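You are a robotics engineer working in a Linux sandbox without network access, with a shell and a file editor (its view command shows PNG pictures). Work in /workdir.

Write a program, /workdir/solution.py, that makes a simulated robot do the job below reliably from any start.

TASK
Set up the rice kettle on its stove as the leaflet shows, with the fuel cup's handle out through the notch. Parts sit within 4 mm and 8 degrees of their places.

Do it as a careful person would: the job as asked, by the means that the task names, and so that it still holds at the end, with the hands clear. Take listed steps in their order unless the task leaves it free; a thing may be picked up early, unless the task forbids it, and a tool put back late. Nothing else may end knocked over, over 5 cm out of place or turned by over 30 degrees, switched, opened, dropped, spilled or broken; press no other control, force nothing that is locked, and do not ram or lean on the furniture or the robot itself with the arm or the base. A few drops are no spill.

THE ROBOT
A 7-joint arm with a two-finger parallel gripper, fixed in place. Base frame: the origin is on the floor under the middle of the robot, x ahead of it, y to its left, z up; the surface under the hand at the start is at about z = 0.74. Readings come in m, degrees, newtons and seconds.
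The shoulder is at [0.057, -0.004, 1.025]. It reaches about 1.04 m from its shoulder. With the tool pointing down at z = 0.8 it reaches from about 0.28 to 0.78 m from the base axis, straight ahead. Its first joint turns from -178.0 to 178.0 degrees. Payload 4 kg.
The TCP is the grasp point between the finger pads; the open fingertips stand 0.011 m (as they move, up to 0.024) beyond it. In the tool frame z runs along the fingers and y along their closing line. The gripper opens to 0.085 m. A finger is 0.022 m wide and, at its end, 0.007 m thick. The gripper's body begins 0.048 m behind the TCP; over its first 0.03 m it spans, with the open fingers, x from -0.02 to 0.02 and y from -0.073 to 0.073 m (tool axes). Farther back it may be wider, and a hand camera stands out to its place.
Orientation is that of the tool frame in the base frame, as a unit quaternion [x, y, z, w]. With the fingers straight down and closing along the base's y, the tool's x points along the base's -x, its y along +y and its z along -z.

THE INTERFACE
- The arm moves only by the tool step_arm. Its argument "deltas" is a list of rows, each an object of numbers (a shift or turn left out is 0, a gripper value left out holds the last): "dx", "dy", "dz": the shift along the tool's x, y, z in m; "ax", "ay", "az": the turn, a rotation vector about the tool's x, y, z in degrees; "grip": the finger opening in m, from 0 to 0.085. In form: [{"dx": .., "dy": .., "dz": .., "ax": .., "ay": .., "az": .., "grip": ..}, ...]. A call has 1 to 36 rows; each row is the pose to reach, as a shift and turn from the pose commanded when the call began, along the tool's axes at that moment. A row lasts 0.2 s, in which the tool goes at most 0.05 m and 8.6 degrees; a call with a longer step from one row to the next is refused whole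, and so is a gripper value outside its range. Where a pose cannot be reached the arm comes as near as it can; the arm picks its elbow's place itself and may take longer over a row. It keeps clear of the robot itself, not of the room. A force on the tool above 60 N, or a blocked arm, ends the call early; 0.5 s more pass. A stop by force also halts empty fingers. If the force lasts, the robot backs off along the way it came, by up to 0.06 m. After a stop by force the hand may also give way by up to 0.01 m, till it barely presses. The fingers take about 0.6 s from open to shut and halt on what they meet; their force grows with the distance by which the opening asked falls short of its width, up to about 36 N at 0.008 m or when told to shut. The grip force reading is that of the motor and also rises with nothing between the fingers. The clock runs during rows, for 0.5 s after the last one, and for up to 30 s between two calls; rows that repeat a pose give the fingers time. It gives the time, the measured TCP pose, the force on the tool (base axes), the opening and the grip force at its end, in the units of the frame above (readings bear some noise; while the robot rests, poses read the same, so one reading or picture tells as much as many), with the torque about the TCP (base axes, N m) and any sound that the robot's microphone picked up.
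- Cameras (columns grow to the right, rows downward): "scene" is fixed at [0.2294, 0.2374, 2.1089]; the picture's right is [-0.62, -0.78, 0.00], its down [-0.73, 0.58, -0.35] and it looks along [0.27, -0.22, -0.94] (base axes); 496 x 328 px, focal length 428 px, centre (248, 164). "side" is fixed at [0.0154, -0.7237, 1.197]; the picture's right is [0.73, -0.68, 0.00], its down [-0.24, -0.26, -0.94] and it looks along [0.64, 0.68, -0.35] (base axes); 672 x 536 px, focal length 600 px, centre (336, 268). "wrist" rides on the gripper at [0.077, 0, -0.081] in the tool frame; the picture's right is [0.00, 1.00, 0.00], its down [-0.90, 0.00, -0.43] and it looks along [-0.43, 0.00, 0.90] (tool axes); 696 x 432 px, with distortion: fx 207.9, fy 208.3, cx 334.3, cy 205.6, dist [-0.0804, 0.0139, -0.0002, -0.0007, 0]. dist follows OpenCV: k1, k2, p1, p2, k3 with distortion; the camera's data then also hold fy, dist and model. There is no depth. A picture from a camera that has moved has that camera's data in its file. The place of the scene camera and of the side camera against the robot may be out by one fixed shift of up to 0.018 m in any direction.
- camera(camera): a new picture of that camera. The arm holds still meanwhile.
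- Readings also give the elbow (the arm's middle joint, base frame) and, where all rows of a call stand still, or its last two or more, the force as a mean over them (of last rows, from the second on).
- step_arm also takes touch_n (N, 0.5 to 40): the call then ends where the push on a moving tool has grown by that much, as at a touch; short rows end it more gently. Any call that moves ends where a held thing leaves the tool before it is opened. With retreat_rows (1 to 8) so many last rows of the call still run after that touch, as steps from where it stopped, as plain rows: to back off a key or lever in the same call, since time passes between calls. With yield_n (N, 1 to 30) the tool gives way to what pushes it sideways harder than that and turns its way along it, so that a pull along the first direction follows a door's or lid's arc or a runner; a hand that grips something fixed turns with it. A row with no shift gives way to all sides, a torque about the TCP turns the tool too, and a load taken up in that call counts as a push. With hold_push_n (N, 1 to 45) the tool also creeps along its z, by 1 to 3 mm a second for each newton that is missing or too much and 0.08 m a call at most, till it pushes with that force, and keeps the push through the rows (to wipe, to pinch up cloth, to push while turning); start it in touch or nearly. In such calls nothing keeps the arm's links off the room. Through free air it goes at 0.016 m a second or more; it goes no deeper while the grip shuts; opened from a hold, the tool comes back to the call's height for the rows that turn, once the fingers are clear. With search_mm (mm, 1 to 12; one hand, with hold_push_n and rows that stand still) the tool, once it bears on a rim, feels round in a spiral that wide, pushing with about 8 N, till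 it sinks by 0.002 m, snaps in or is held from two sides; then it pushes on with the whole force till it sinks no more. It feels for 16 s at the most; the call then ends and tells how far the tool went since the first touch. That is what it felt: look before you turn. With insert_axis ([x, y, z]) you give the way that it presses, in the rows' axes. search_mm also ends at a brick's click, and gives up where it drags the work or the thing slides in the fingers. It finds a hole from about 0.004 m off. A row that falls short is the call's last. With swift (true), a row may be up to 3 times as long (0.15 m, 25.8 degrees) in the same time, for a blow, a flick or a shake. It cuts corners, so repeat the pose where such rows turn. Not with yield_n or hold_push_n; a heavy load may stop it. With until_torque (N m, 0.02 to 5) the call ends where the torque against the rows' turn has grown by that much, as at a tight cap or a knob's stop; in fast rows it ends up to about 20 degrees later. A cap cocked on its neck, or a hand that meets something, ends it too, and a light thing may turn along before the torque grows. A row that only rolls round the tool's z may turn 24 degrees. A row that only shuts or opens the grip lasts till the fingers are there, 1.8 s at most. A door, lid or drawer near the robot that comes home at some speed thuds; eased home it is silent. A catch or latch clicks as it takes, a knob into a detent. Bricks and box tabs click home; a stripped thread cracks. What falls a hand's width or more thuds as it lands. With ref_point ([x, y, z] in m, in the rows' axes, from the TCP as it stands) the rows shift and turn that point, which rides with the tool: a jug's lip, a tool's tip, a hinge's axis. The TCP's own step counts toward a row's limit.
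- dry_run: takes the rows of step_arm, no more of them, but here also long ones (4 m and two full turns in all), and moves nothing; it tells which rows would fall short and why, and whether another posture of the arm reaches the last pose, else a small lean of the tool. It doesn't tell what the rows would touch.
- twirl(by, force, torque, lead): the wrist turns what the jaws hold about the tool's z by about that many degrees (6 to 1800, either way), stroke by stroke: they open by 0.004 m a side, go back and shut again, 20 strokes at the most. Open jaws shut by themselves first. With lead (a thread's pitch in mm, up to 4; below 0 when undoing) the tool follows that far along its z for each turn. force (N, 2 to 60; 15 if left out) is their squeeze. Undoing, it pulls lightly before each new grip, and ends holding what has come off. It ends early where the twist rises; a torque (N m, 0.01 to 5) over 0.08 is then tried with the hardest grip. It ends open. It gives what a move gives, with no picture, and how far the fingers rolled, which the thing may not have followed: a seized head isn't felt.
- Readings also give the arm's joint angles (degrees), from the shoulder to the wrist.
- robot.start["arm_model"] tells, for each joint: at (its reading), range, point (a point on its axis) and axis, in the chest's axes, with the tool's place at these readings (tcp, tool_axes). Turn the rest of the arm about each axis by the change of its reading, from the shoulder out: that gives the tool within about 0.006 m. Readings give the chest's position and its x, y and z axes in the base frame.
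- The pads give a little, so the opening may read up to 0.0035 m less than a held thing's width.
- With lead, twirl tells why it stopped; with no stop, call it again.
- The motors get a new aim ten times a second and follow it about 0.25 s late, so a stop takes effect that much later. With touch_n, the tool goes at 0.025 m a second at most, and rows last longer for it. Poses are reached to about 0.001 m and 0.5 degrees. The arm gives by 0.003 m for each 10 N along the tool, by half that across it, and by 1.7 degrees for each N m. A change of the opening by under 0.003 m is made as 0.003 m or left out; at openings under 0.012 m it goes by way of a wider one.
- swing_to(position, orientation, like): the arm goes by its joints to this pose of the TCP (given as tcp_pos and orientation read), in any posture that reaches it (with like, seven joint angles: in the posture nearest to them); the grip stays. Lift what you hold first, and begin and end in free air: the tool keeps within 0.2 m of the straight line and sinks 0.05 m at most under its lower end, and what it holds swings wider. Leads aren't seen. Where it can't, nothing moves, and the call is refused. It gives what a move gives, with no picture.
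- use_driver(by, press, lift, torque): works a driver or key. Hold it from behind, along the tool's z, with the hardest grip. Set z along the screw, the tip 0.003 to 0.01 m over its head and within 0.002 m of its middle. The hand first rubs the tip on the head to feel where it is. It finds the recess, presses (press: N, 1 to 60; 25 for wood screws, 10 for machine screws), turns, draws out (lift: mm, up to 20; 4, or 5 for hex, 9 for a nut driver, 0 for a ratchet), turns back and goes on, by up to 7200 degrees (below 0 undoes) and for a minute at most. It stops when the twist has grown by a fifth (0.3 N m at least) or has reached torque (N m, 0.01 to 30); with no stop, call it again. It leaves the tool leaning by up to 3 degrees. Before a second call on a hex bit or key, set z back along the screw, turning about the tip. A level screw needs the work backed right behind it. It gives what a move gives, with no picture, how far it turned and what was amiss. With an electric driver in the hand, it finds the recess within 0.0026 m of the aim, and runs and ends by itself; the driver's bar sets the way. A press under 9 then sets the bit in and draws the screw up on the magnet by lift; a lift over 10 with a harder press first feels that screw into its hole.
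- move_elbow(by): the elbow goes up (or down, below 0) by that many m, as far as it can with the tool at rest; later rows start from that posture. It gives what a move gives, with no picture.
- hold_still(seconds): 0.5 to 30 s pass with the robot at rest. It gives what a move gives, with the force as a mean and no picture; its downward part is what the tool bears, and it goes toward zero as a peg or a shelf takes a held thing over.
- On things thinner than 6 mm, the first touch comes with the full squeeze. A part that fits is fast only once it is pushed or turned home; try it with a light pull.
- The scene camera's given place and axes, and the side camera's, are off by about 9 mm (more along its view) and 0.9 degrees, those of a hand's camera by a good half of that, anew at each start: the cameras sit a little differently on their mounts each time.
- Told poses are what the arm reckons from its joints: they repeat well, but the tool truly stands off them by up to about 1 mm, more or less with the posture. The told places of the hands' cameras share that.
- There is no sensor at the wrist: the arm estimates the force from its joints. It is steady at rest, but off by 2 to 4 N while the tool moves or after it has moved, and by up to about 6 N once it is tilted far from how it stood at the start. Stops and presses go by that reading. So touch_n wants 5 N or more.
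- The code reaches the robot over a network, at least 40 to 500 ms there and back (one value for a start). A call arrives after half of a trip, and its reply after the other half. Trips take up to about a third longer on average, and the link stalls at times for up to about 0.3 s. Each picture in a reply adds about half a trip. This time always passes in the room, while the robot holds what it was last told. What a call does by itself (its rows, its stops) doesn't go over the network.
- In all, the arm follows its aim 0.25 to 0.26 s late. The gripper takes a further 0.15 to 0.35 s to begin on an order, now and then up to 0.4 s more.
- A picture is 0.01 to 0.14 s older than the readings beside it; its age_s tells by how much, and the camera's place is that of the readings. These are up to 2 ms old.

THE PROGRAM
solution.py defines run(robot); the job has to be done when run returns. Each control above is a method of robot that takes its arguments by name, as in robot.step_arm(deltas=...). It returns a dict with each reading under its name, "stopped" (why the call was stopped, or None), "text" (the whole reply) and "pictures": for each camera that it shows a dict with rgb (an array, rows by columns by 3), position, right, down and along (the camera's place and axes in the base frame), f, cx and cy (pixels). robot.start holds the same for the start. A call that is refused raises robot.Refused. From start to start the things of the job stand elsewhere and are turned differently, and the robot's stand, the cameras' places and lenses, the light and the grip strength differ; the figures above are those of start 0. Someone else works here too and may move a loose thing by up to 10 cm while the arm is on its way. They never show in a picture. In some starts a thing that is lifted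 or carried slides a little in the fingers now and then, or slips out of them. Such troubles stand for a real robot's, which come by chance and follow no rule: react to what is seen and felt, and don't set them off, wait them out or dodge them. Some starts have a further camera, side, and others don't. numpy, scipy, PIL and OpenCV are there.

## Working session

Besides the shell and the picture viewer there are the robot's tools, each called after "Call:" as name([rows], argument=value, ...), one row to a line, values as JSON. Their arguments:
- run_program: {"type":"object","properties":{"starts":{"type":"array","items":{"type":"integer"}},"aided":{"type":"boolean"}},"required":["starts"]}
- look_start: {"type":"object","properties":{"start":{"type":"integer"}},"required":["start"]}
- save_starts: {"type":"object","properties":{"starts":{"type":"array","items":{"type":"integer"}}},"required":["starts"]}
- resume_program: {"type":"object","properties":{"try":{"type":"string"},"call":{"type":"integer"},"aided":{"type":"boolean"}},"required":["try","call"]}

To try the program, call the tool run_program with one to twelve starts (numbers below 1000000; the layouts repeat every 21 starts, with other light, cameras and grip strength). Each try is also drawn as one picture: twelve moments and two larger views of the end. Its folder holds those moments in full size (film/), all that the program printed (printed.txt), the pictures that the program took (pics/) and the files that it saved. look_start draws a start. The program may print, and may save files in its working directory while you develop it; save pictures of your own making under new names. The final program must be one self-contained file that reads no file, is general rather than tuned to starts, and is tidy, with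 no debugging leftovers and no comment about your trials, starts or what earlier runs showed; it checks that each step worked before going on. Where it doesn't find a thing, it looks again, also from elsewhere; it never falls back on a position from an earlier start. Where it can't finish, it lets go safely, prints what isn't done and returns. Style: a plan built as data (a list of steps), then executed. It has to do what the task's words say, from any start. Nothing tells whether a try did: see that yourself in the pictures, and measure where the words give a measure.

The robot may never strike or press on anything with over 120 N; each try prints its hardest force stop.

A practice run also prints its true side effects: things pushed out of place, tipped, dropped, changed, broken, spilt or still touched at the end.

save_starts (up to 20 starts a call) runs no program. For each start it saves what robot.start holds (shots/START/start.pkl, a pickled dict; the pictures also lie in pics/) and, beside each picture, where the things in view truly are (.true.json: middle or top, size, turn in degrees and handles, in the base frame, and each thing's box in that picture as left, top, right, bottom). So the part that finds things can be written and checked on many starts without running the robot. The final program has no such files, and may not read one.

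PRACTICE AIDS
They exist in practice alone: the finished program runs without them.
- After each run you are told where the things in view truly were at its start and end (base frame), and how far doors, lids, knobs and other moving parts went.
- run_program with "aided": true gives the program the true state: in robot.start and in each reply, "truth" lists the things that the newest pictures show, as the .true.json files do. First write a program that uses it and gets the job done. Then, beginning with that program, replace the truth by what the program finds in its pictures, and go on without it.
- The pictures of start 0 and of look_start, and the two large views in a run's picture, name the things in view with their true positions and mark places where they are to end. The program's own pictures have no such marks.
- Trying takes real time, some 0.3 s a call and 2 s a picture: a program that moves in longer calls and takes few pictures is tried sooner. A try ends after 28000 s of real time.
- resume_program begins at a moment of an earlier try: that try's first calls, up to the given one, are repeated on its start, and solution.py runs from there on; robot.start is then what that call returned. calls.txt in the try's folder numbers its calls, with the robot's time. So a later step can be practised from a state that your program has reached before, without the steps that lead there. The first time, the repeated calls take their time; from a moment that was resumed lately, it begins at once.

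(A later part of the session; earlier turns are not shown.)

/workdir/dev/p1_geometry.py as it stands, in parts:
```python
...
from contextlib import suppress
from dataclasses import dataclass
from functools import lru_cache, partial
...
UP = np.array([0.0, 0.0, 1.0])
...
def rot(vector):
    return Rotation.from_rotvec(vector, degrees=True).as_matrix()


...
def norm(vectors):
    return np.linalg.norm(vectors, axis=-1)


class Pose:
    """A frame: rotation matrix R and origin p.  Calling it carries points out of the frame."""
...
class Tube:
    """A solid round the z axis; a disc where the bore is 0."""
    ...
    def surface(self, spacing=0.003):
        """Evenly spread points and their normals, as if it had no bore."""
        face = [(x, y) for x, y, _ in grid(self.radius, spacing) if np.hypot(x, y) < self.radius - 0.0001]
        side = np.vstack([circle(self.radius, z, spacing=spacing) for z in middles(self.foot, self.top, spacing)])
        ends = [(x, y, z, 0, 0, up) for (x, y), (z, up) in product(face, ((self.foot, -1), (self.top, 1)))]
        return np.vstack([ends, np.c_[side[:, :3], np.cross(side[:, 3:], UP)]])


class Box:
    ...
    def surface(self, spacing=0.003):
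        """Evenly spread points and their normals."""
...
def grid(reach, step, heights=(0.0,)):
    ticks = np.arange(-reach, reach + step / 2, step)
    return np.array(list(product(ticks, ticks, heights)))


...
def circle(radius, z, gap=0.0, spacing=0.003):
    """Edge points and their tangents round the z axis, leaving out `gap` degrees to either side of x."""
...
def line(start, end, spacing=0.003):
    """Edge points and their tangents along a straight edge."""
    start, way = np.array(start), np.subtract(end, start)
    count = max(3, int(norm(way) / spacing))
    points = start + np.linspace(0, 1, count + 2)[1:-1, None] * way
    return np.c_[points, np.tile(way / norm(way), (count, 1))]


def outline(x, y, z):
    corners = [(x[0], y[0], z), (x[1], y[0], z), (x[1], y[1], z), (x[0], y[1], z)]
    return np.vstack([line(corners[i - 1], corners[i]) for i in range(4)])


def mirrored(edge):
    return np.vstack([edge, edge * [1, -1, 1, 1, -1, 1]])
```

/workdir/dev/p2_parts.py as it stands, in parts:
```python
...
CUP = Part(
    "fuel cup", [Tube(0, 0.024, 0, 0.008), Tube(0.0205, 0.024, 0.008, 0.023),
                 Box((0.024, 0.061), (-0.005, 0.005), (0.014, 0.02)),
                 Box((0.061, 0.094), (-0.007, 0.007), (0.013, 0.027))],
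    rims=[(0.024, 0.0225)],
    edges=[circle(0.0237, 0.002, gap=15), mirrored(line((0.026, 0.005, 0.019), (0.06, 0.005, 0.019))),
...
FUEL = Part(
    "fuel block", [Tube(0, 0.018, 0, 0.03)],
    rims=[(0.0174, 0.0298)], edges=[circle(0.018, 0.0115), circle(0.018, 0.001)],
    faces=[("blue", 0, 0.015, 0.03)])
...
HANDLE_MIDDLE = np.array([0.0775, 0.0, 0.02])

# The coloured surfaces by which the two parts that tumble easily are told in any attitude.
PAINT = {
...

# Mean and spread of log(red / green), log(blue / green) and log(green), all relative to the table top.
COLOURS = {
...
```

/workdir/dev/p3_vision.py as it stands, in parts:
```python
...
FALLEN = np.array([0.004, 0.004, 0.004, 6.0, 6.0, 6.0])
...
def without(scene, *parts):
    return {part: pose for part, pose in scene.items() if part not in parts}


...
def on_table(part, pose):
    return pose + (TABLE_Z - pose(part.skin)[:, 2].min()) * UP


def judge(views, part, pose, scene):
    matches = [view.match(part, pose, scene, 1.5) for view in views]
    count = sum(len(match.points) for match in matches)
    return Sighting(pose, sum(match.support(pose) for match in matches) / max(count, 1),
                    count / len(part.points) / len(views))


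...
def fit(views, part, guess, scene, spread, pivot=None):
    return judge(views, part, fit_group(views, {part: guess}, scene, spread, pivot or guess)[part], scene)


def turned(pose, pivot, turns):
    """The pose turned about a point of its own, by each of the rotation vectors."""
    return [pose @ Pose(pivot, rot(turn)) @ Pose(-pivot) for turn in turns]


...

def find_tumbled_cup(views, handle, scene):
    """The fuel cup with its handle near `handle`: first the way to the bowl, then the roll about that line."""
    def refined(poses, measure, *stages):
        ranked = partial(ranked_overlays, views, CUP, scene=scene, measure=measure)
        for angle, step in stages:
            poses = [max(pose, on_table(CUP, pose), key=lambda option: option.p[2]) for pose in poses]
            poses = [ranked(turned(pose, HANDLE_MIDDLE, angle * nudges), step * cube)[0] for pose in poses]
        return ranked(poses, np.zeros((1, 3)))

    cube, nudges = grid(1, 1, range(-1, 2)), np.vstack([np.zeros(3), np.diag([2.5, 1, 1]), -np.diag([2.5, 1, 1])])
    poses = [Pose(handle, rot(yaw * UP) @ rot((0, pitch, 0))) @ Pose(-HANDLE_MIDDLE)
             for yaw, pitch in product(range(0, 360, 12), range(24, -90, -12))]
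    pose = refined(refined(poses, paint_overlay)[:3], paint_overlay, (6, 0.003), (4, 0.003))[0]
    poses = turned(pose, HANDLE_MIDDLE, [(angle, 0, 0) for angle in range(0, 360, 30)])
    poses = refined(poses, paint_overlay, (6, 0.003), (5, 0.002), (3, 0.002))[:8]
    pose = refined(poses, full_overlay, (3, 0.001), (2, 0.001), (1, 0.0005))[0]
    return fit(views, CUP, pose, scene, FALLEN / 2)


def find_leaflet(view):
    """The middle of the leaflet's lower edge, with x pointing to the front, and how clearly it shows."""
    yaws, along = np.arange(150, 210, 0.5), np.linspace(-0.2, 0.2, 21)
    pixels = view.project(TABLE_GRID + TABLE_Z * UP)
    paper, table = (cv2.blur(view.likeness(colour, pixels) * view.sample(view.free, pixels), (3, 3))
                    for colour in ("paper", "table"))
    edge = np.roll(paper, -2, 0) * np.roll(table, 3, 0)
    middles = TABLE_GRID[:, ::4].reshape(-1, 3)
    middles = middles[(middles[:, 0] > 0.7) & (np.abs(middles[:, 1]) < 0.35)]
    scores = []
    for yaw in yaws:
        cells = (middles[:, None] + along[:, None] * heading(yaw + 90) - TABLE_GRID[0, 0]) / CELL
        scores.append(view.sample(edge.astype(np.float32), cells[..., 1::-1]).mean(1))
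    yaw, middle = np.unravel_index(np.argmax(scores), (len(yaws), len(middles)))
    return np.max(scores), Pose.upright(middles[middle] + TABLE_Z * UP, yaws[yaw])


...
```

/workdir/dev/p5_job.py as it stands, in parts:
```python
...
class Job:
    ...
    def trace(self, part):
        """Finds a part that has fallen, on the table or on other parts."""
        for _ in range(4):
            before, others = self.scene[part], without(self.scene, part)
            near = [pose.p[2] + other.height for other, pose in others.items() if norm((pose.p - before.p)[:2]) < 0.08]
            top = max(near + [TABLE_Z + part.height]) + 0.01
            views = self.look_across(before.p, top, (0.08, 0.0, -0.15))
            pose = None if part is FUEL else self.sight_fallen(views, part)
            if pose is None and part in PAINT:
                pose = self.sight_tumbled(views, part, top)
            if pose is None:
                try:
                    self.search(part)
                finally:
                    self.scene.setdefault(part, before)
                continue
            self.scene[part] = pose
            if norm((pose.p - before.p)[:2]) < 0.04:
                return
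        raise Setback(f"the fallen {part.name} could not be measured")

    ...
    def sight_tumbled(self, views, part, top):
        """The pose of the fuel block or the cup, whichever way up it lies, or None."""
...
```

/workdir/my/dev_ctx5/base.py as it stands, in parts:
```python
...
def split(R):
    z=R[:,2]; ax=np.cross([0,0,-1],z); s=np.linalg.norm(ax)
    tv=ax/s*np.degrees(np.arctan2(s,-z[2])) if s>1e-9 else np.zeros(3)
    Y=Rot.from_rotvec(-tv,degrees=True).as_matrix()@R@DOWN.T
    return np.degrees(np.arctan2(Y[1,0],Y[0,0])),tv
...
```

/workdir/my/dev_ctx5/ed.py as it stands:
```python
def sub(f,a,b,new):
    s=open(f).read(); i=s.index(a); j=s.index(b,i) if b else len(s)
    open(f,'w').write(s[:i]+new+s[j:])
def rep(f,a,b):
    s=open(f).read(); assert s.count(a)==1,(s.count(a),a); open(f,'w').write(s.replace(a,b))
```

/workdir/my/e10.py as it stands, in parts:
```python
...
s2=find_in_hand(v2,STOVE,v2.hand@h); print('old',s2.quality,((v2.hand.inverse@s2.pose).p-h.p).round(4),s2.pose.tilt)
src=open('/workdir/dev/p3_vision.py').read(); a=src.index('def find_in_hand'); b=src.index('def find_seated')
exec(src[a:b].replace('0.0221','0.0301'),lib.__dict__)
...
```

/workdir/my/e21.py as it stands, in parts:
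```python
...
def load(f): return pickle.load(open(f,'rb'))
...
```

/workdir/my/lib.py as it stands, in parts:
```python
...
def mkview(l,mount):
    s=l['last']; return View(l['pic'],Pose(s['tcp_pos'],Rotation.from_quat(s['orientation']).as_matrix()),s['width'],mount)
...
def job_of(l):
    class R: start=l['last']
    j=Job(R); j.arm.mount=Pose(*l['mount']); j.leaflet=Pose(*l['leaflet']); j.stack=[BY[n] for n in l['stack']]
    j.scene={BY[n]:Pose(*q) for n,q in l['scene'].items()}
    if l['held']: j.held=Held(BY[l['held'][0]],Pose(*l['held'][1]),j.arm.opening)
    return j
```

Call:
run_program(starts=[4200,4201,4202,4203,4204,4205,4206,4207,4208,4209], aided=true)

```text
start 4200: the program ran to its end; ended at 314 s after 130 calls; force stops 0; side effects: none; picture: runs/057_start4200/film.png
truly, at the start (base frame, m): round stove slab middle [0.535, 0.011, 0.749], turned -85.0 degrees; clay stove middle [0.555, 0.176, 0.78], turned -87.0 degrees; iron fuel cup middle [0.618, 0.315, 0.753], turned 109.0 degrees; blue fuel block middle [0.52, -0.262, 0.755], turned -5.0 degrees; iron stove ring middle [0.724, 0.169, 0.749], turned -60.0 degrees; flanged rice kettle middle [0.484, -0.162, 0.776], turned -173.0 degrees; steamer insert middle [0.754, -0.395, 0.755], turned 27.0 degrees; wooden kettle lid middle [0.673, -0.199, 0.761], turned 142.0 degrees
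truly, at the end (base frame, m): round stove slab middle [0.535, 0.011, 0.749], turned -85.0 degrees; clay stove middle [0.535, 0.011, 0.792], turned -90.0 degrees; iron fuel cup middle [0.5, 0.011, 0.773], turned -91.0 degrees; blue fuel block middle [0.52, -0.262, 0.755], turned -5.0 degrees; iron stove ring middle [0.724, 0.169, 0.749], turned -60.0 degrees; flanged rice kettle middle [0.484, -0.162, 0.776], turned -173.0 degrees; steamer insert middle [0.754, -0.395, 0.755], turned 27.0 degrees; wooden kettle lid middle [0.673, -0.199, 0.761], turned 142.0 degrees
Setback: the fuel cup or a part near it has been moved.
drop fuel cup 0.057
Setback: the fuel cup slipped out of the fingers.
The rice kettle is set up.

start 4201: the program ran to its end; ended at 317 s after 133 calls; force stops 0; side effects: none; picture: runs/057_start4201/film.png
truly, at the start (base frame, m): round stove slab middle [0.578, 0.066, 0.749], turned 3.0 degrees; clay stove middle [0.491, 0.268, 0.78], turned -72.0 degrees; iron fuel cup middle [0.519, 0.436, 0.753], turned 39.0 degrees; blue fuel block middle [0.431, -0.203, 0.755], turned 128.0 degrees; iron stove ring middle [0.734, 0.243, 0.749], turned -96.0 degrees; flanged rice kettle middle [0.545, -0.128, 0.776], turned -17.0 degrees; steamer insert middle [0.714, -0.359, 0.755], turned 58.0 degrees; wooden kettle lid middle [0.749, -0.099, 0.761], turned 176.0 degrees
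truly, at the end (base frame, m): round stove slab middle [0.578, 0.066, 0.749], turned 3.0 degrees; clay stove middle [0.577, 0.066, 0.792], turned -94.0 degrees; iron fuel cup middle [0.543, 0.068, 0.773], turned -94.0 degrees; blue fuel block middle [0.431, -0.203, 0.755], turned 128.0 degrees; iron stove ring middle [0.734, 0.243, 0.749], turned -96.0 degrees; flanged rice kettle middle [0.545, -0.128, 0.776], turned -17.0 degrees; steamer insert middle [0.714, -0.359, 0.755], turned 58.0 degrees; wooden kettle lid middle [0.749, -0.099, 0.761], turned 176.0 degrees
drop fuel cup 0.032
Setback: the fuel cup slipped out of the fingers.
Setback: the fuel cup slipped out of the fingers.
The rice kettle is set up.

start 4202: the program ran to its end; ended at 294 s after 132 calls; force stops 0; side effects: none; picture: runs/057_start4202/film.png
truly, at the start (base frame, m): round stove slab middle [0.584, 0.029, 0.749], turned -74.0 degrees; clay stove middle [0.373, 0.266, 0.78], turned -12.0 degrees; iron fuel cup middle [0.669, 0.48, 0.753], turned 174.0 degrees; blue fuel block middle [0.722, -0.112, 0.755], turned -67.0 degrees; iron stove ring middle [0.699, 0.267, 0.749], turned 39.0 degrees; flanged rice kettle middle [0.457, -0.17, 0.776], turned 108.0 degrees; steamer insert middle [0.707, -0.288, 0.755], turned 157.0 degrees; wooden kettle lid middle [0.76, 0.084, 0.761], turned -178.0 degrees
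truly, at the end (base frame, m): round stove slab middle [0.584, 0.029, 0.749], turned -74.0 degrees; clay stove middle [0.584, 0.028, 0.792], turned -91.0 degrees; iron fuel cup middle [0.549, 0.029, 0.773], turned -90.0 degrees; blue fuel block middle [0.722, -0.112, 0.755], turned -67.0 degrees; iron stove ring middle [0.699, 0.267, 0.749], turned 39.0 degrees; flanged rice kettle middle [0.457, -0.17, 0.776], turned 108.0 degrees; steamer insert middle [0.707, -0.288, 0.755], turned 157.0 degrees; wooden kettle lid middle [0.76, 0.084, 0.761], turned -178.0 degrees
drop fuel cup 0.042
Setback: the fuel cup slipped out of the fingers.
The rice kettle is set up.

start 4203: the program ran to its end; ended at 336 s after 135 calls; force stops 0; side effects: none; picture: runs/057_start4203/film.png
truly, at the start (base frame, m): round stove slab middle [0.44, 0.129, 0.749], turned 118.0 degrees; clay stove middle [0.669, 0.151, 0.78], turned -150.0 degrees; iron fuel cup middle [0.566, 0.377, 0.753], turned -96.0 degrees; blue fuel block middle [0.602, -0.415, 0.755], turned 74.0 degrees; iron stove ring middle [0.731, 0.333, 0.749], turned 73.0 degrees; flanged rice kettle middle [0.496, -0.11, 0.776], turned -91.0 degrees; steamer insert middle [0.683, -0.261, 0.755], turned -95.0 degrees; wooden kettle lid middle [0.738, -0.061, 0.761], turned -47.0 degrees
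truly, at the end (base frame, m): round stove slab middle [0.44, 0.129, 0.749], turned 118.0 degrees; clay stove middle [0.439, 0.129, 0.792], turned -86.0 degrees; iron fuel cup middle [0.404, 0.127, 0.773], turned -85.0 degrees; blue fuel block middle [0.602, -0.415, 0.755], turned 74.0 degrees; iron stove ring middle [0.731, 0.333, 0.749], turned 73.0 degrees; flanged rice kettle middle [0.496, -0.11, 0.776], turned -91.0 degrees; steamer insert middle [0.683, -0.261, 0.755], turned -95.0 degrees; wooden kettle lid middle [0.738, -0.061, 0.761], turned -47.0 degrees
drop fuel cup 0.013
Setback: the fuel cup slipped out of the fingers.
The rice kettle is set up.

start 4204: the program ran to its end; ended at 224 s after 114 calls; force stops 0; side effects: none; picture: runs/057_start4204/film.png
truly, at the start (base frame, m): round stove slab middle [0.734, 0.004, 0.749], turned -101.0 degrees; clay stove middle [0.427, 0.035, 0.78], turned -83.0 degrees; iron fuel cup middle [0.447, 0.269, 0.753], turned -130.0 degrees; blue fuel block middle [0.678, -0.174, 0.755], turned 105.0 degrees; iron stove ring middle [0.697, 0.237, 0.749], turned 153.0 degrees; flanged rice kettle middle [0.521, -0.168, 0.776], turned 80.0 degrees; steamer insert middle [0.71, -0.317, 0.755], turned 89.0 degrees; wooden kettle lid middle [0.831, -0.3, 0.761], turned -104.0 degrees
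truly, at the end (base frame, m): round stove slab middle [0.734, 0.004, 0.749], turned -101.0 degrees; clay stove middle [0.733, 0.005, 0.792], turned -90.0 degrees; iron fuel cup middle [0.697, 0.003, 0.773], turned -89.0 degrees; blue fuel block middle [0.678, -0.174, 0.755], turned 105.0 degrees; iron stove ring middle [0.697, 0.237, 0.749], turned 153.0 degrees; flanged rice kettle middle [0.521, -0.168, 0.776], turned 80.0 degrees; steamer insert middle [0.71, -0.317, 0.755], turned 89.0 degrees; wooden kettle lid middle [0.831, -0.3, 0.761], turned -104.0 degrees; leaflet middle [1.0, 0.082, 0.873], turned -90.0 degrees
drop fuel cup 0.02
Setback: the fuel cup slipped out of the fingers.
The rice kettle is set up.

start 4205: the program ran to its end; ended at 296 s after 152 calls; force stops 0; side effects: none; picture: runs/057_start4205/film.png
truly, at the start (base frame, m): round stove slab middle [0.524, -0.016, 0.749], turned 74.0 degrees; clay stove middle [0.445, 0.179, 0.78], turned 167.0 degrees; iron fuel cup middle [0.577, 0.361, 0.753], turned 5.0 degrees; blue fuel block middle [0.341, -0.069, 0.755], turned 171.0 degrees; iron stove ring middle [0.643, 0.176, 0.749], turned -172.0 degrees; flanged rice kettle middle [0.616, -0.198, 0.776], turned -91.0 degrees; steamer insert middle [0.634, -0.395, 0.755], turned 99.0 degrees; wooden kettle lid middle [0.746, -0.048, 0.761], turned -46.0 degrees
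truly, at the end (base frame, m): round stove slab middle [0.524, -0.017, 0.749], turned 74.0 degrees; clay stove middle [0.524, -0.016, 0.792], turned -89.0 degrees; iron fuel cup middle [0.49, -0.016, 0.776], turned 91.0 degrees; blue fuel block middle [0.341, -0.069, 0.755], turned 171.0 degrees; iron stove ring middle [0.643, 0.176, 0.749], turned -172.0 degrees; flanged rice kettle middle [0.616, -0.198, 0.776], turned -91.0 degrees; steamer insert middle [0.634, -0.395, 0.755], turned 99.0 degrees; wooden kettle lid middle [0.746, -0.048, 0.761], turned -46.0 degrees
drop fuel cup 0.073
Setback: the fuel cup slipped out of the fingers.
The rice kettle is set up.

start 4206: the program ran to its end; ended at 255 s after 118 calls; force stops 0; side effects: none; picture: runs/057_start4206/film.png
truly, at the start (base frame, m): round stove slab middle [0.579, 0.0, 0.749], turned -90.0 degrees; clay stove middle [0.442, 0.183, 0.78], turned -164.0 degrees; iron fuel cup middle [0.508, 0.359, 0.753], turned 9.0 degrees; blue fuel block middle [0.596, -0.338, 0.755], turned -162.0 degrees; iron stove ring middle [0.732, 0.263, 0.749], turned 4.0 degrees; flanged rice kettle middle [0.392, -0.209, 0.776], turned -5.0 degrees; steamer insert middle [0.718, -0.325, 0.755], turned 121.0 degrees; wooden kettle lid middle [0.682, -0.164, 0.761], turned -70.0 degrees
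truly, at the end (base frame, m): round stove slab middle [0.579, 0.0, 0.749], turned -90.0 degrees; clay stove middle [0.579, 0.0, 0.792], turned -94.0 degrees; iron fuel cup middle [0.545, 0.003, 0.773], turned -94.0 degrees; blue fuel block middle [0.596, -0.338, 0.755], turned -162.0 degrees; iron stove ring middle [0.732, 0.263, 0.749], turned 4.0 degrees; flanged rice kettle middle [0.392, -0.209, 0.776], turned -5.0 degrees; steamer insert middle [0.718, -0.325, 0.755], turned 121.0 degrees; wooden kettle lid middle [0.682, -0.164, 0.761], turned -70.0 degrees
drop fuel cup 0.061
Setback: the fuel cup slipped out of the fingers.
The rice kettle is set up.

start 4207: the program ran to its end; ended at 292 s after 113 calls; force stops 0; side effects: none; picture: runs/057_start4207/film.png
truly, at the start (base frame, m): round stove slab middle [0.64, 0.088, 0.749], turned 106.0 degrees; clay stove middle [0.393, 0.155, 0.78], turned 120.0 degrees; iron fuel cup middle [0.571, 0.385, 0.753], turned -46.0 degrees; blue fuel block middle [0.582, -0.192, 0.755], turned 43.0 degrees; iron stove ring middle [0.737, 0.369, 0.749], turned -80.0 degrees; flanged rice kettle middle [0.604, -0.087, 0.776], turned -177.0 degrees; steamer insert middle [0.533, -0.364, 0.755], turned 153.0 degrees; wooden kettle lid middle [0.754, -0.09, 0.761], turned -108.0 degrees
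truly, at the end (base frame, m): round stove slab middle [0.64, 0.088, 0.749], turned 106.0 degrees; clay stove middle [0.64, 0.089, 0.792], turned -92.0 degrees; iron fuel cup middle [0.605, 0.089, 0.773], turned -92.0 degrees; blue fuel block middle [0.582, -0.192, 0.755], turned 43.0 degrees; iron stove ring middle [0.737, 0.369, 0.749], turned -80.0 degrees; flanged rice kettle middle [0.604, -0.087, 0.776], turned -177.0 degrees; steamer insert middle [0.533, -0.364, 0.755], turned 153.0 degrees; wooden kettle lid middle [0.754, -0.09, 0.761], turned -108.0 degrees; leaflet middle [0.941, 0.115, 0.873], turned -90.0 degrees
drop fuel cup 0.005
Setback: the fuel cup slipped out of the fingers.
Setback: the fuel cup is not seen in the hand.
The rice kettle is set up.

start 4208: the program ran to its end; ended at 378 s after 173 calls; force stops 0; side effects: none; picture: runs/057_start4208/film.png
truly, at the start (base frame, m): round stove slab middle [0.678, 0.099, 0.749], turned -171.0 degrees; clay stove middle [0.45, 0.315, 0.78], turned 85.0 degrees; iron fuel cup middle [0.671, 0.45, 0.753], turned 73.0 degrees; blue fuel block middle [0.737, -0.216, 0.755], turned 62.0 degrees; iron stove ring middle [0.677, 0.29, 0.749], turned -65.0 degrees; flanged rice kettle middle [0.486, -0.207, 0.776], turned -170.0 degrees; steamer insert middle [0.415, -0.023, 0.755], turned 70.0 degrees; wooden kettle lid middle [0.63, -0.117, 0.761], turned 96.0 degrees
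truly, at the end (base frame, m): round stove slab middle [0.678, 0.099, 0.749], turned -171.0 degrees; clay stove middle [0.678, 0.098, 0.792], turned -91.0 degrees; iron fuel cup middle [0.536, 0.228, 0.752], turned 60.0 degrees; blue fuel block middle [0.737, -0.216, 0.755], turned 62.0 degrees; iron stove ring middle [0.677, 0.29, 0.749], turned -65.0 degrees; flanged rice kettle middle [0.486, -0.207, 0.776], turned -170.0 degrees; steamer insert middle [0.415, -0.023, 0.755], turned 70.0 degrees; wooden kettle lid middle [0.63, -0.117, 0.761], turned 96.0 degrees
Setback: the fuel cup slipped out of the fingers.
Setback: the fingers did not close on the fuel cup.
drop fuel cup 0.081
Setback: the fuel cup slipped out of the fingers.
Setback: the fingers did not close on the fuel cup.
Setback: the fingers did not close on the fuel cup.
Setback: the fingers did not close on the fuel cup.
Not finished. Not in place: fuel cup

start 4209: the program ran to its end; ended at 291 s after 133 calls; force stops 0; side effects: none; picture: runs/057_start4209/film.png
truly, at the start (base frame, m): round stove slab middle [0.498, -0.043, 0.749], turned -12.0 degrees; clay stove middle [0.454, 0.133, 0.78], turned 90.0 degrees; iron fuel cup middle [0.541, 0.321, 0.753], turned 128.0 degrees; blue fuel block middle [0.589, -0.404, 0.755], turned 30.0 degrees; iron stove ring middle [0.761, 0.203, 0.749], turned -52.0 degrees; flanged rice kettle middle [0.405, -0.247, 0.776], turned 69.0 degrees; steamer insert middle [0.688, -0.025, 0.755], turned 30.0 degrees; wooden kettle lid middle [0.728, -0.405, 0.761], turned 68.0 degrees
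truly, at the end (base frame, m): round stove slab middle [0.498, -0.043, 0.749], turned -12.0 degrees; clay stove middle [0.498, -0.043, 0.792], turned -88.0 degrees; iron fuel cup middle [0.464, -0.045, 0.773], turned -88.0 degrees; blue fuel block middle [0.589, -0.404, 0.755], turned 30.0 degrees; iron stove ring middle [0.761, 0.203, 0.749], turned -52.0 degrees; flanged rice kettle middle [0.405, -0.247, 0.776], turned 69.0 degrees; steamer insert middle [0.688, -0.025, 0.755], turned 30.0 degrees; wooden kettle lid middle [0.728, -0.405, 0.761], turned 68.0 degrees
drop fuel cup 0.033
Setback: the fuel cup slipped out of the fingers.
The rice kettle is set up.
```

```bash
cd /workdir/runs; for s in 4205 4208; do echo == $s; awk '/DROP/{f=1} f' 057_start$s/trace.txt | grep -v "  pic " | cut -c1-190 | head -24; done; for s in 4200 4201 4202 4203 4204 4206 4207 4209; do echo == $s; grep " trace fuel" 057_start$s/trace.txt | cut -c1-170; done
```

```text
== 4205
 57   116s DROP fuel cup [0.5310 0.0451 0.8569 y-178.2 t0.1] 0.073
 58   121s SETBACK seat the fuel cup slipped out of the fingers
 70   148s trace fuel cup [0.4961 0.2258 0.7400 y-170.5 t0.0] mid [0.4961 0.2258 0.7535] [([0.461, 0.22, 0.752], 177)] q0.62 s0.78
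 74   157s stack True [-0.44  0.22 -0.03]  err [-0.9  1.3 -0.3] 0.8
 74   157s sits stove True [-0.6  0.9 -0. ] tilt 0.0 turn 0.3 q0.63 s0.66  err [-0.9  1.3 -0.3] 0.8
 77   163s locate fuel cup [0.4950 0.2259 0.7400 y-170.2 t0.0] err [68.5 12.   5. ] 179.8 q0.57 s0.71
 80   168s refresh True fuel cup [0.4943 0.2257 0.7400 y-170.1 t0.0] err [67.8 11.7  5. ] 179.9 q0.53 s0.71
 85   175s held [0.6 0.2 3.6] [-0.  -1.7  0.1] q0.79 w 0.014  err [68.1 12.1  1.3] 179.9
 85   175s pick fuel cup J [33, 35, 4, 111, -4, 34, -17] lean 0
 87   177s held [-0.4 -0.3 -0.1] [ 0.1  0.1 -0.2] q0.75 w 0.014  err [69.1  2.8  0.6] -179.8
 90   181s stack True [ 0.33 -0.06 -0.01]  err [-0.6  1.3 -0.3] 0.7
 93   190s   # stopped in row 8: the force on the tool changed by as much as was asked; the commanded pose now lies on the row's line, as far along as the tool got [0.4454, -0.0181, 0.7978] 
 96   195s held [ 0.1  0.5 -0.2] [0.  0.1 0.3] q0.74 w 0.014  err [69.5  2.1  1. ] -179.9
 99   200s stack True [-0.23  0.05 -0.01]  err [-0.8  1.3 -0.3] 0.7
102   208s   # stopped in row 8: the force on the tool changed by as much as was asked; the commanded pose now lies on the row's line, as far along as the tool got [0.4457, -0.0177, 0.7975] 
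102   208s seated fuel cup [ 0.4 -0.7  3.5] [0.7, 0.0, -2.0]
109   218s stack True [ 0.05 -0.24 -0.02]  err [-0.8  1.1 -0.3] -0.0
109   218s sits stove True [-0.6  0.9 -0. ] tilt 0.0 turn -0.5 q0.67 s0.67  err [-0.8  1.1 -0.3] -0.0
109   218s sits fuel cup False [ 3.  -0.7 -0. ] tilt 0.0 turn -0.1 q0.52 s0.65  err [71.5  2.1  4.7] 178.9
111   222s refresh True fuel cup [0.5238 -0.0160 0.7597 y-178.9 t0.0] err [68.7  2.2  4.7] 179.1 q0.50 s0.59
116   229s held [ 0.2 -0.5  1.5] [ 0.1  1.5 -0.6] q0.65 w 0.014  err [68.8  2.3  4.2] 179.6
116   229s pick fuel cup J [-1, 26, 3, 127, -8, 17, 13] lean 10
125   248s stack True [ 0.09 -0.23 -0.02]  err [-0.7  0.8 -0.3] -0.6
125   248s sits stove True [-0.6  0.9 -0. ] tilt 0.0 turn -1.1 q0.65 s0.67  err [-0.7  0.8 -0.3] -0.6
== 4208
105   220s DROP fuel cup [0.6451 0.1664 0.8568 y178.9 t0.0] 0.081
106   225s SETBACK seat the fuel cup slipped out of the fingers
119   254s trace fuel cup [0.6258 0.2396 0.7529 y-174.8 t16.7] mid [0.6222 0.2382 0.7658] [([0.588, 0.235, 0.76], 172)] q0.22 s0.28
122   268s refresh True fuel cup [0.6264 0.2396 0.7529 y-174.7 t16.7] err [73.2  8.3 13.9] 179.3 q0.69 s0.75
127   276s held [-0.2 -0.5 -0.1] [0.3 0.3 0.1] q0.50 w 0.0141  err [73.6  7.9 13.9] 179.2
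127   276s pick fuel cup J [24, 48, 3, 82, -11, 52, -9] lean 6
138   299s trace fuel cup [0.5647 0.2112 0.7387 y148.4 t8.2] mid [0.5663 0.2102 0.7521] [([0.536, 0.228, 0.752], 177)] q0.40 s0.78
142   321s stack True [-0.11 -0.06 -0.01]  err [-0.3 -0.1 -0.2] -0.4
142   321s sits stove True [ 0.3 -0.9 -0. ] tilt 0.0 turn -0.9 q0.68 s0.65  err [-0.3 -0.1 -0.2] -0.4
145   327s locate fuel cup [0.5638 0.2113 0.7387 y148.2 t8.2] err [ 58.1 -34.2   3.7] 178.2 q0.56 s0.74
148   332s refresh True fuel cup [0.5657 0.2092 0.7387 y148.6 t8.2] err [ 60.  -36.3   3.7] 178.6 q0.39 s0.71
152   339s SETBACK pick the fingers did not close on the fuel cup
155   345s locate fuel cup [0.5637 0.2114 0.7389 y148.2 t8.2] err [ 58.  -34.1   3.9] 178.2 q0.54 s0.71
158   350s refresh True fuel cup [0.5648 0.2104 0.7389 y149.0 t8.2] err [ 59.1 -35.1   3.9] 179.0 q0.48 s0.71
162   357s SETBACK pick the fingers did not close on the fuel cup
165   362s locate fuel cup [0.5639 0.2112 0.7389 y148.1 t8.2] err [ 58.2 -34.3   3.9] 178.1 q0.53 s0.73
168   368s refresh True fuel cup [0.5635 0.2110 0.7389 y148.8 t8.2] err [ 57.9 -34.5   3.9] 178.8 q0.46 s0.71
172   375s SETBACK pick the fingers did not close on the fuel cup
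173   378s cpu 77
== 4200
 96   235s trace fuel cup [0.3784 0.1690 0.7400 y-47.0 t0.0] mid [0.3784 0.169  0.7535] [([0.402, 0.144, 0.754], 0)] q0.74 s0.78
== 4201
 68   140s trace fuel cup [0.5781 0.0549 0.7738 y-126.8 t45.5] mid [0.5835 0.0628 0.7833] [([0.568, 0.042, 0.809], 44)] q0.41 s0.76
 83   192s trace fuel cup [0.5570 0.0279 0.7866 y-119.9 t71.1] mid [0.5632 0.039  0.791 ] [([0.558, 0.029, 0.824], 69)] q0.47 s0.70
102   258s trace fuel cup [0.4971 0.2080 0.7400 y149.5 t0.0] mid [0.4971 0.208  0.7535] [([0.467, 0.226, 0.754], 0)] q0.73 s0.78
== 4202
 80   160s trace fuel cup [0.5835 0.0305 0.7927 y7.8 t117.9] mid [0.5716 0.0313 0.7863] [([0.555, 0.04, 0.816], 118)] q0.54 s0.56
100   227s trace fuel cup [0.4710 0.1905 0.7400 y-65.1 t0.0] mid [0.471  0.1905 0.7535] [([0.486, 0.159, 0.754], 0)] q0.52 s0.80
== 4203
 63   142s trace fuel cup [0.4077 0.1277 0.7892 y-50.6 t172.5] mid [0.4093 0.127  0.7758] [([0.379, 0.125, 0.77], 18)] q0.53 s0.44
 88   231s trace fuel cup [0.4385 0.3077 0.7434 y143.5 t10.0] mid [0.4363 0.3086 0.7567] [([0.409, 0.329, 0.751], 10)] q0.71 s0.82
== 4204
 66   130s trace fuel cup [0.7087 0.0103 0.7655 y-172.4 t15.0] mid [0.7055 0.0115 0.7785] [([0.675, 0.006, 0.771], 17)] q0.43 s0.53
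== 4206
 72   165s trace fuel cup [0.5309 0.1969 0.7435 y-118.9 t10.0] mid [0.5297 0.1949 0.7568] [([0.513, 0.164, 0.751], 10)] q0.64 s0.83
== 4207
 63   148s trace fuel cup [0.6081 0.0934 0.7851 y16.7 t177.5] mid [0.6087 0.0935 0.7717] [([0.58, 0.092, 0.77], 18)] q0.37 s0.43
 82   218s trace fuel cup [0.5096 0.2682 0.7400 y134.1 t0.0] mid [0.5096 0.2682 0.7535] [([0.484, 0.294, 0.754], 0)] q0.27 s0.80
== 4209
 82   164s trace fuel cup [0.5109 -0.0470 0.7831 y-27.6 t89.1] mid [ 0.5039 -0.0355  0.7833] [([0.52, -0.026, 0.813], 88)] q0.45 s0.56
101   228s trace fuel cup [0.6068 0.1832 0.7400 y-76.5 t0.0] mid [0.6068 0.1832 0.7535] [([0.615, 0.15, 0.754], 0)] q0.47 s0.79
```

```bash
cd /workdir/my && cat > e39.py <<'EOF'
from lib import *
C=pickle.load(open('cups.pkl','rb'))[:10]
for d in sorted(glob.glob('/workdir/runs/05[7-9]*/log.pkl')):
    n=d.split('/')[-2]; L=pickle.load(open(d,'rb')); i=0
    while i+2<len(L):
        if all('fuel cup' in l['tag'] and l['tag'].endswith('trace') for l in L[i:i+3]):
            t=[x for l in L[i:i+3] for x in l['truth'] or [] if 'cup' in x['name']]
            if t and 'fuel cup' in L[i+2]['scene']: C.append((n,t[0],L[i:i+3]))
            i+=3
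        else: i+=1
print(len(C),[(c[0][-4:],c[1]['tilt']) for c in C]); pickle.dump(C,open('cups2.pkl','wb'))
EOF
python3 e39.py; cd ../dev; python3 - <<'EOF'
from ed import *
rep('p1_geometry.py','from dataclasses import dataclass','from dataclasses import dataclass, replace')
sub('p2_parts.py','# The coloured surfaces by','# Mean and spread','''# The cup with the edges of its underside as well.
TUMBLED_CUP = replace(CUP, edges=CUP.edges + [
    circle(0.0237, 0.0005), mirrored(line((0.026, 0.005, 0.0148), (0.06, 0.005, 0.0148))),
    outline((0.061, 0.094), (-0.007, 0.007), 0.0146)])

# The coloured surfaces by which the two parts that tumble easily are told in any attitude.
PAINT = {
    FUEL: {"blue": np.array([row for row in FUEL.solids[0].surface() if row[2] > 0.0117 or row[2] == 0])},
    TUMBLED_CUP: {"red": CUP.solids[3].surface(),
                  "dark": np.vstack([Tube(0, 0.024, 0, 0.023).surface(), CUP.solids[2].surface()])},
}

''')
sub('p3_vision.py','def find_tumbled_cup(','def find_leaflet(','''def find_tumbled_cup(views, handle, scene):
    """The fuel cup with its handle near `handle`: first the way to the bowl, then the roll about that line."""
    def refined(poses, measure, *stages):
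        ranked = partial(ranked_overlays, views, TUMBLED_CUP, scene=scene, measure=measure)
        for angle, step in stages:
            poses = [max(pose, on_table(CUP, pose), key=lambda option: option.p[2]) for pose in poses]
            poses = [ranked(turned(pose, HANDLE_MIDDLE, angle * nudges), step * cube)[0] for pose in poses]
        return ranked(poses, np.zeros((1, 3)))

    cube, nudges = grid(1, 1, range(-1, 2)), np.vstack([np.zeros(3), np.diag([2.5, 1, 1]), -np.diag([2.5, 1, 1])])
    poses = [Pose(handle, rot(yaw * UP) @ rot((0, pitch, 0))) @ Pose(-HANDLE_MIDDLE)
             for yaw, pitch in product(range(0, 360, 12), range(24, -90, -12))]
    pose = refined(refined(poses, paint_overlay)[:3], paint_overlay, (6, 0.003), (4, 0.003))[0]
    poses = turned(pose, HANDLE_MIDDLE, [(angle, 0, 0) for angle in range(0, 360, 30)])
    poses = refined(poses, paint_overlay, (6, 0.003), (5, 0.002), (3, 0.002))
    for stages in (((3, 0.001), (2, 0.001)), ((3, 0.001), (1, 0.0005))):
        poses = [fit(views, TUMBLED_CUP, pose, scene, FALLEN).pose for pose in refined(poses, full_overlay, *stages)[:6]]
    return judge(views, TUMBLED_CUP, refined(poses, full_overlay)[0], scene)


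''')
rep('p5_job.py','if pose is None and part in PAINT:','if pose is None and part in (FUEL, CUP):')
EOF
cd ../my; cat > e40.py <<'EOF'
from lib import *
import sys,time,lib
if len(sys.argv)>2 and sys.argv[2]!='-': exec(open(sys.argv[2]).read(),lib.__dict__)
from lib import *
only=[int(x) for x in sys.argv[3].split(',')] if len(sys.argv)>3 else None
C=list(enumerate(pickle.load(open('cups2.pkl','rb')))); k0=int(sys.argv[1]); Z=np.zeros((1,3)); ims=[]
if only: C=[C[k] for k in only]
for k,(n,t,ls) in C[k0::2]:
    j=job_of(ls[2]); vs=[mkview(l,j.arm.mount) for l in ls]; t0=time.time(); b=j.scene[CUP].p; sc=without(j.scene,CUP)
    top=max([q.p[2]+p.height for p,q in sc.items() if norm((q.p-b)[:2])<0.08]+[0.767])+0.01
    pose=j.sight_tumbled(vs,CUP,top)
    if pose is None: print(k,n[-4:],t['tilt'],'NONE',round(norm((b-t['centre'])[:2]),3)); continue
    e=norm(pose((0.035,0,0.0135))-t['centre'])*1e3
    print(k,n[-4:],t['tilt'],round(pose.tilt),'err',round(e,1),'q',round(judge(vs,TUMBLED_CUP,pose,sc).quality,2),round(time.time()-t0),'s','BAD' if e>4 or abs(pose.tilt-t['tilt'])>8 else '',flush=True)
    pickle.dump((pose.p,pose.R),open(f'cupfound{k}.pkl','wb'))
EOF
bash both.sh e40.py
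```

```text
33 [('4000', 52), ('4001', 46), ('4002', 82), ('4003', 84), ('4004', 90), ('4005', 90), ('4006', 51), ('rt22', 42), ('rt52', 0), ('4000', 0), ('4200', 0), ('4200', 0), ('4201', 44), ('4201', 69), ('4201', 0), ('4202', 118), ('4202', 0), ('4203', 18), ('4203', 10), ('4203', 10), ('4204', 17), ('4205', 177), ('4205', 177), ('4206', 10), ('4206', 10), ('4207', 18), ('4207', 0), ('4208', 0), ('4208', 172), ('4208', 172), ('4208', 177), ('4209', 88), ('4209', 0)]
0 4000 52 54 err 1.4 q 0.46 19 s 
2 4002 82 83 err 1.8 q 0.47 19 s 
4 4004 90 90 err 2.1 q 0.41 18 s 
6 4006 51 53 err 1.8 q 0.53 18 s 
8 rt52 0 1 err 1.0 q 0.74 18 s 
10 4200 0 4 err 0.9 q 0.63 19 s 
12 4201 44 45 err 0.8 q 0.45 18 s 
14 4201 0 169 err 5.1 q 0.58 18 s BAD
16 4202 0 147 err 23.0 q 0.34 19 s BAD
18 4203 10 176 err 2.4 q 0.58 18 s BAD
20 4204 17 17 err 6.1 q 0.5 18 s BAD
22 4205 177 165 err 7.9 q 0.46 18 s BAD
24 4206 10 10 err 0.7 q 0.6 18 s 
26 4207 0 158 err 11.1 q 0.48 18 s BAD
28 4208 172 173 err 1.3 q 0.59 18 s 
30 4208 177 169 err 3.1 q 0.51 17 s 
32 4209 0 169 err 4.3 q 0.63 18 s BAD
1 4001 46 47 err 1.4 q 0.46 19 s 
3 4003 84 84 err 0.4 q 0.4 19 s 
5 4005 90 90 err 1.0 q 0.57 18 s 
7 rt22 42 43 err 1.6 q 0.47 18 s 
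9 4000 0 3 err 1.1 q 0.63 18 s 
11 4200 0 171 err 4.0 q 0.64 18 s BAD
13 4201 69 71 err 0.5 q 0.48 19 s 
15 4202 118 117 err 0.5 q 0.45 19 s 
17 4203 18 174 err 5.2 q 0.49 18 s BAD
19 4203 10 179 err 3.1 q 0.61 18 s BAD
21 4205 177 162 err 17.4 q 0.35 19 s BAD
23 4206 10 161 err 2.9 q 0.56 18 s BAD
25 4207 18 16 err 4.3 q 0.52 18 s BAD
27 4208 0 158 err 13.5 q 0.34 18 s BAD
29 4208 172 16 err 3.8 q 0.56 18 s BAD
31 4209 88 87 err 0.4 q 0.45 18 s 
```

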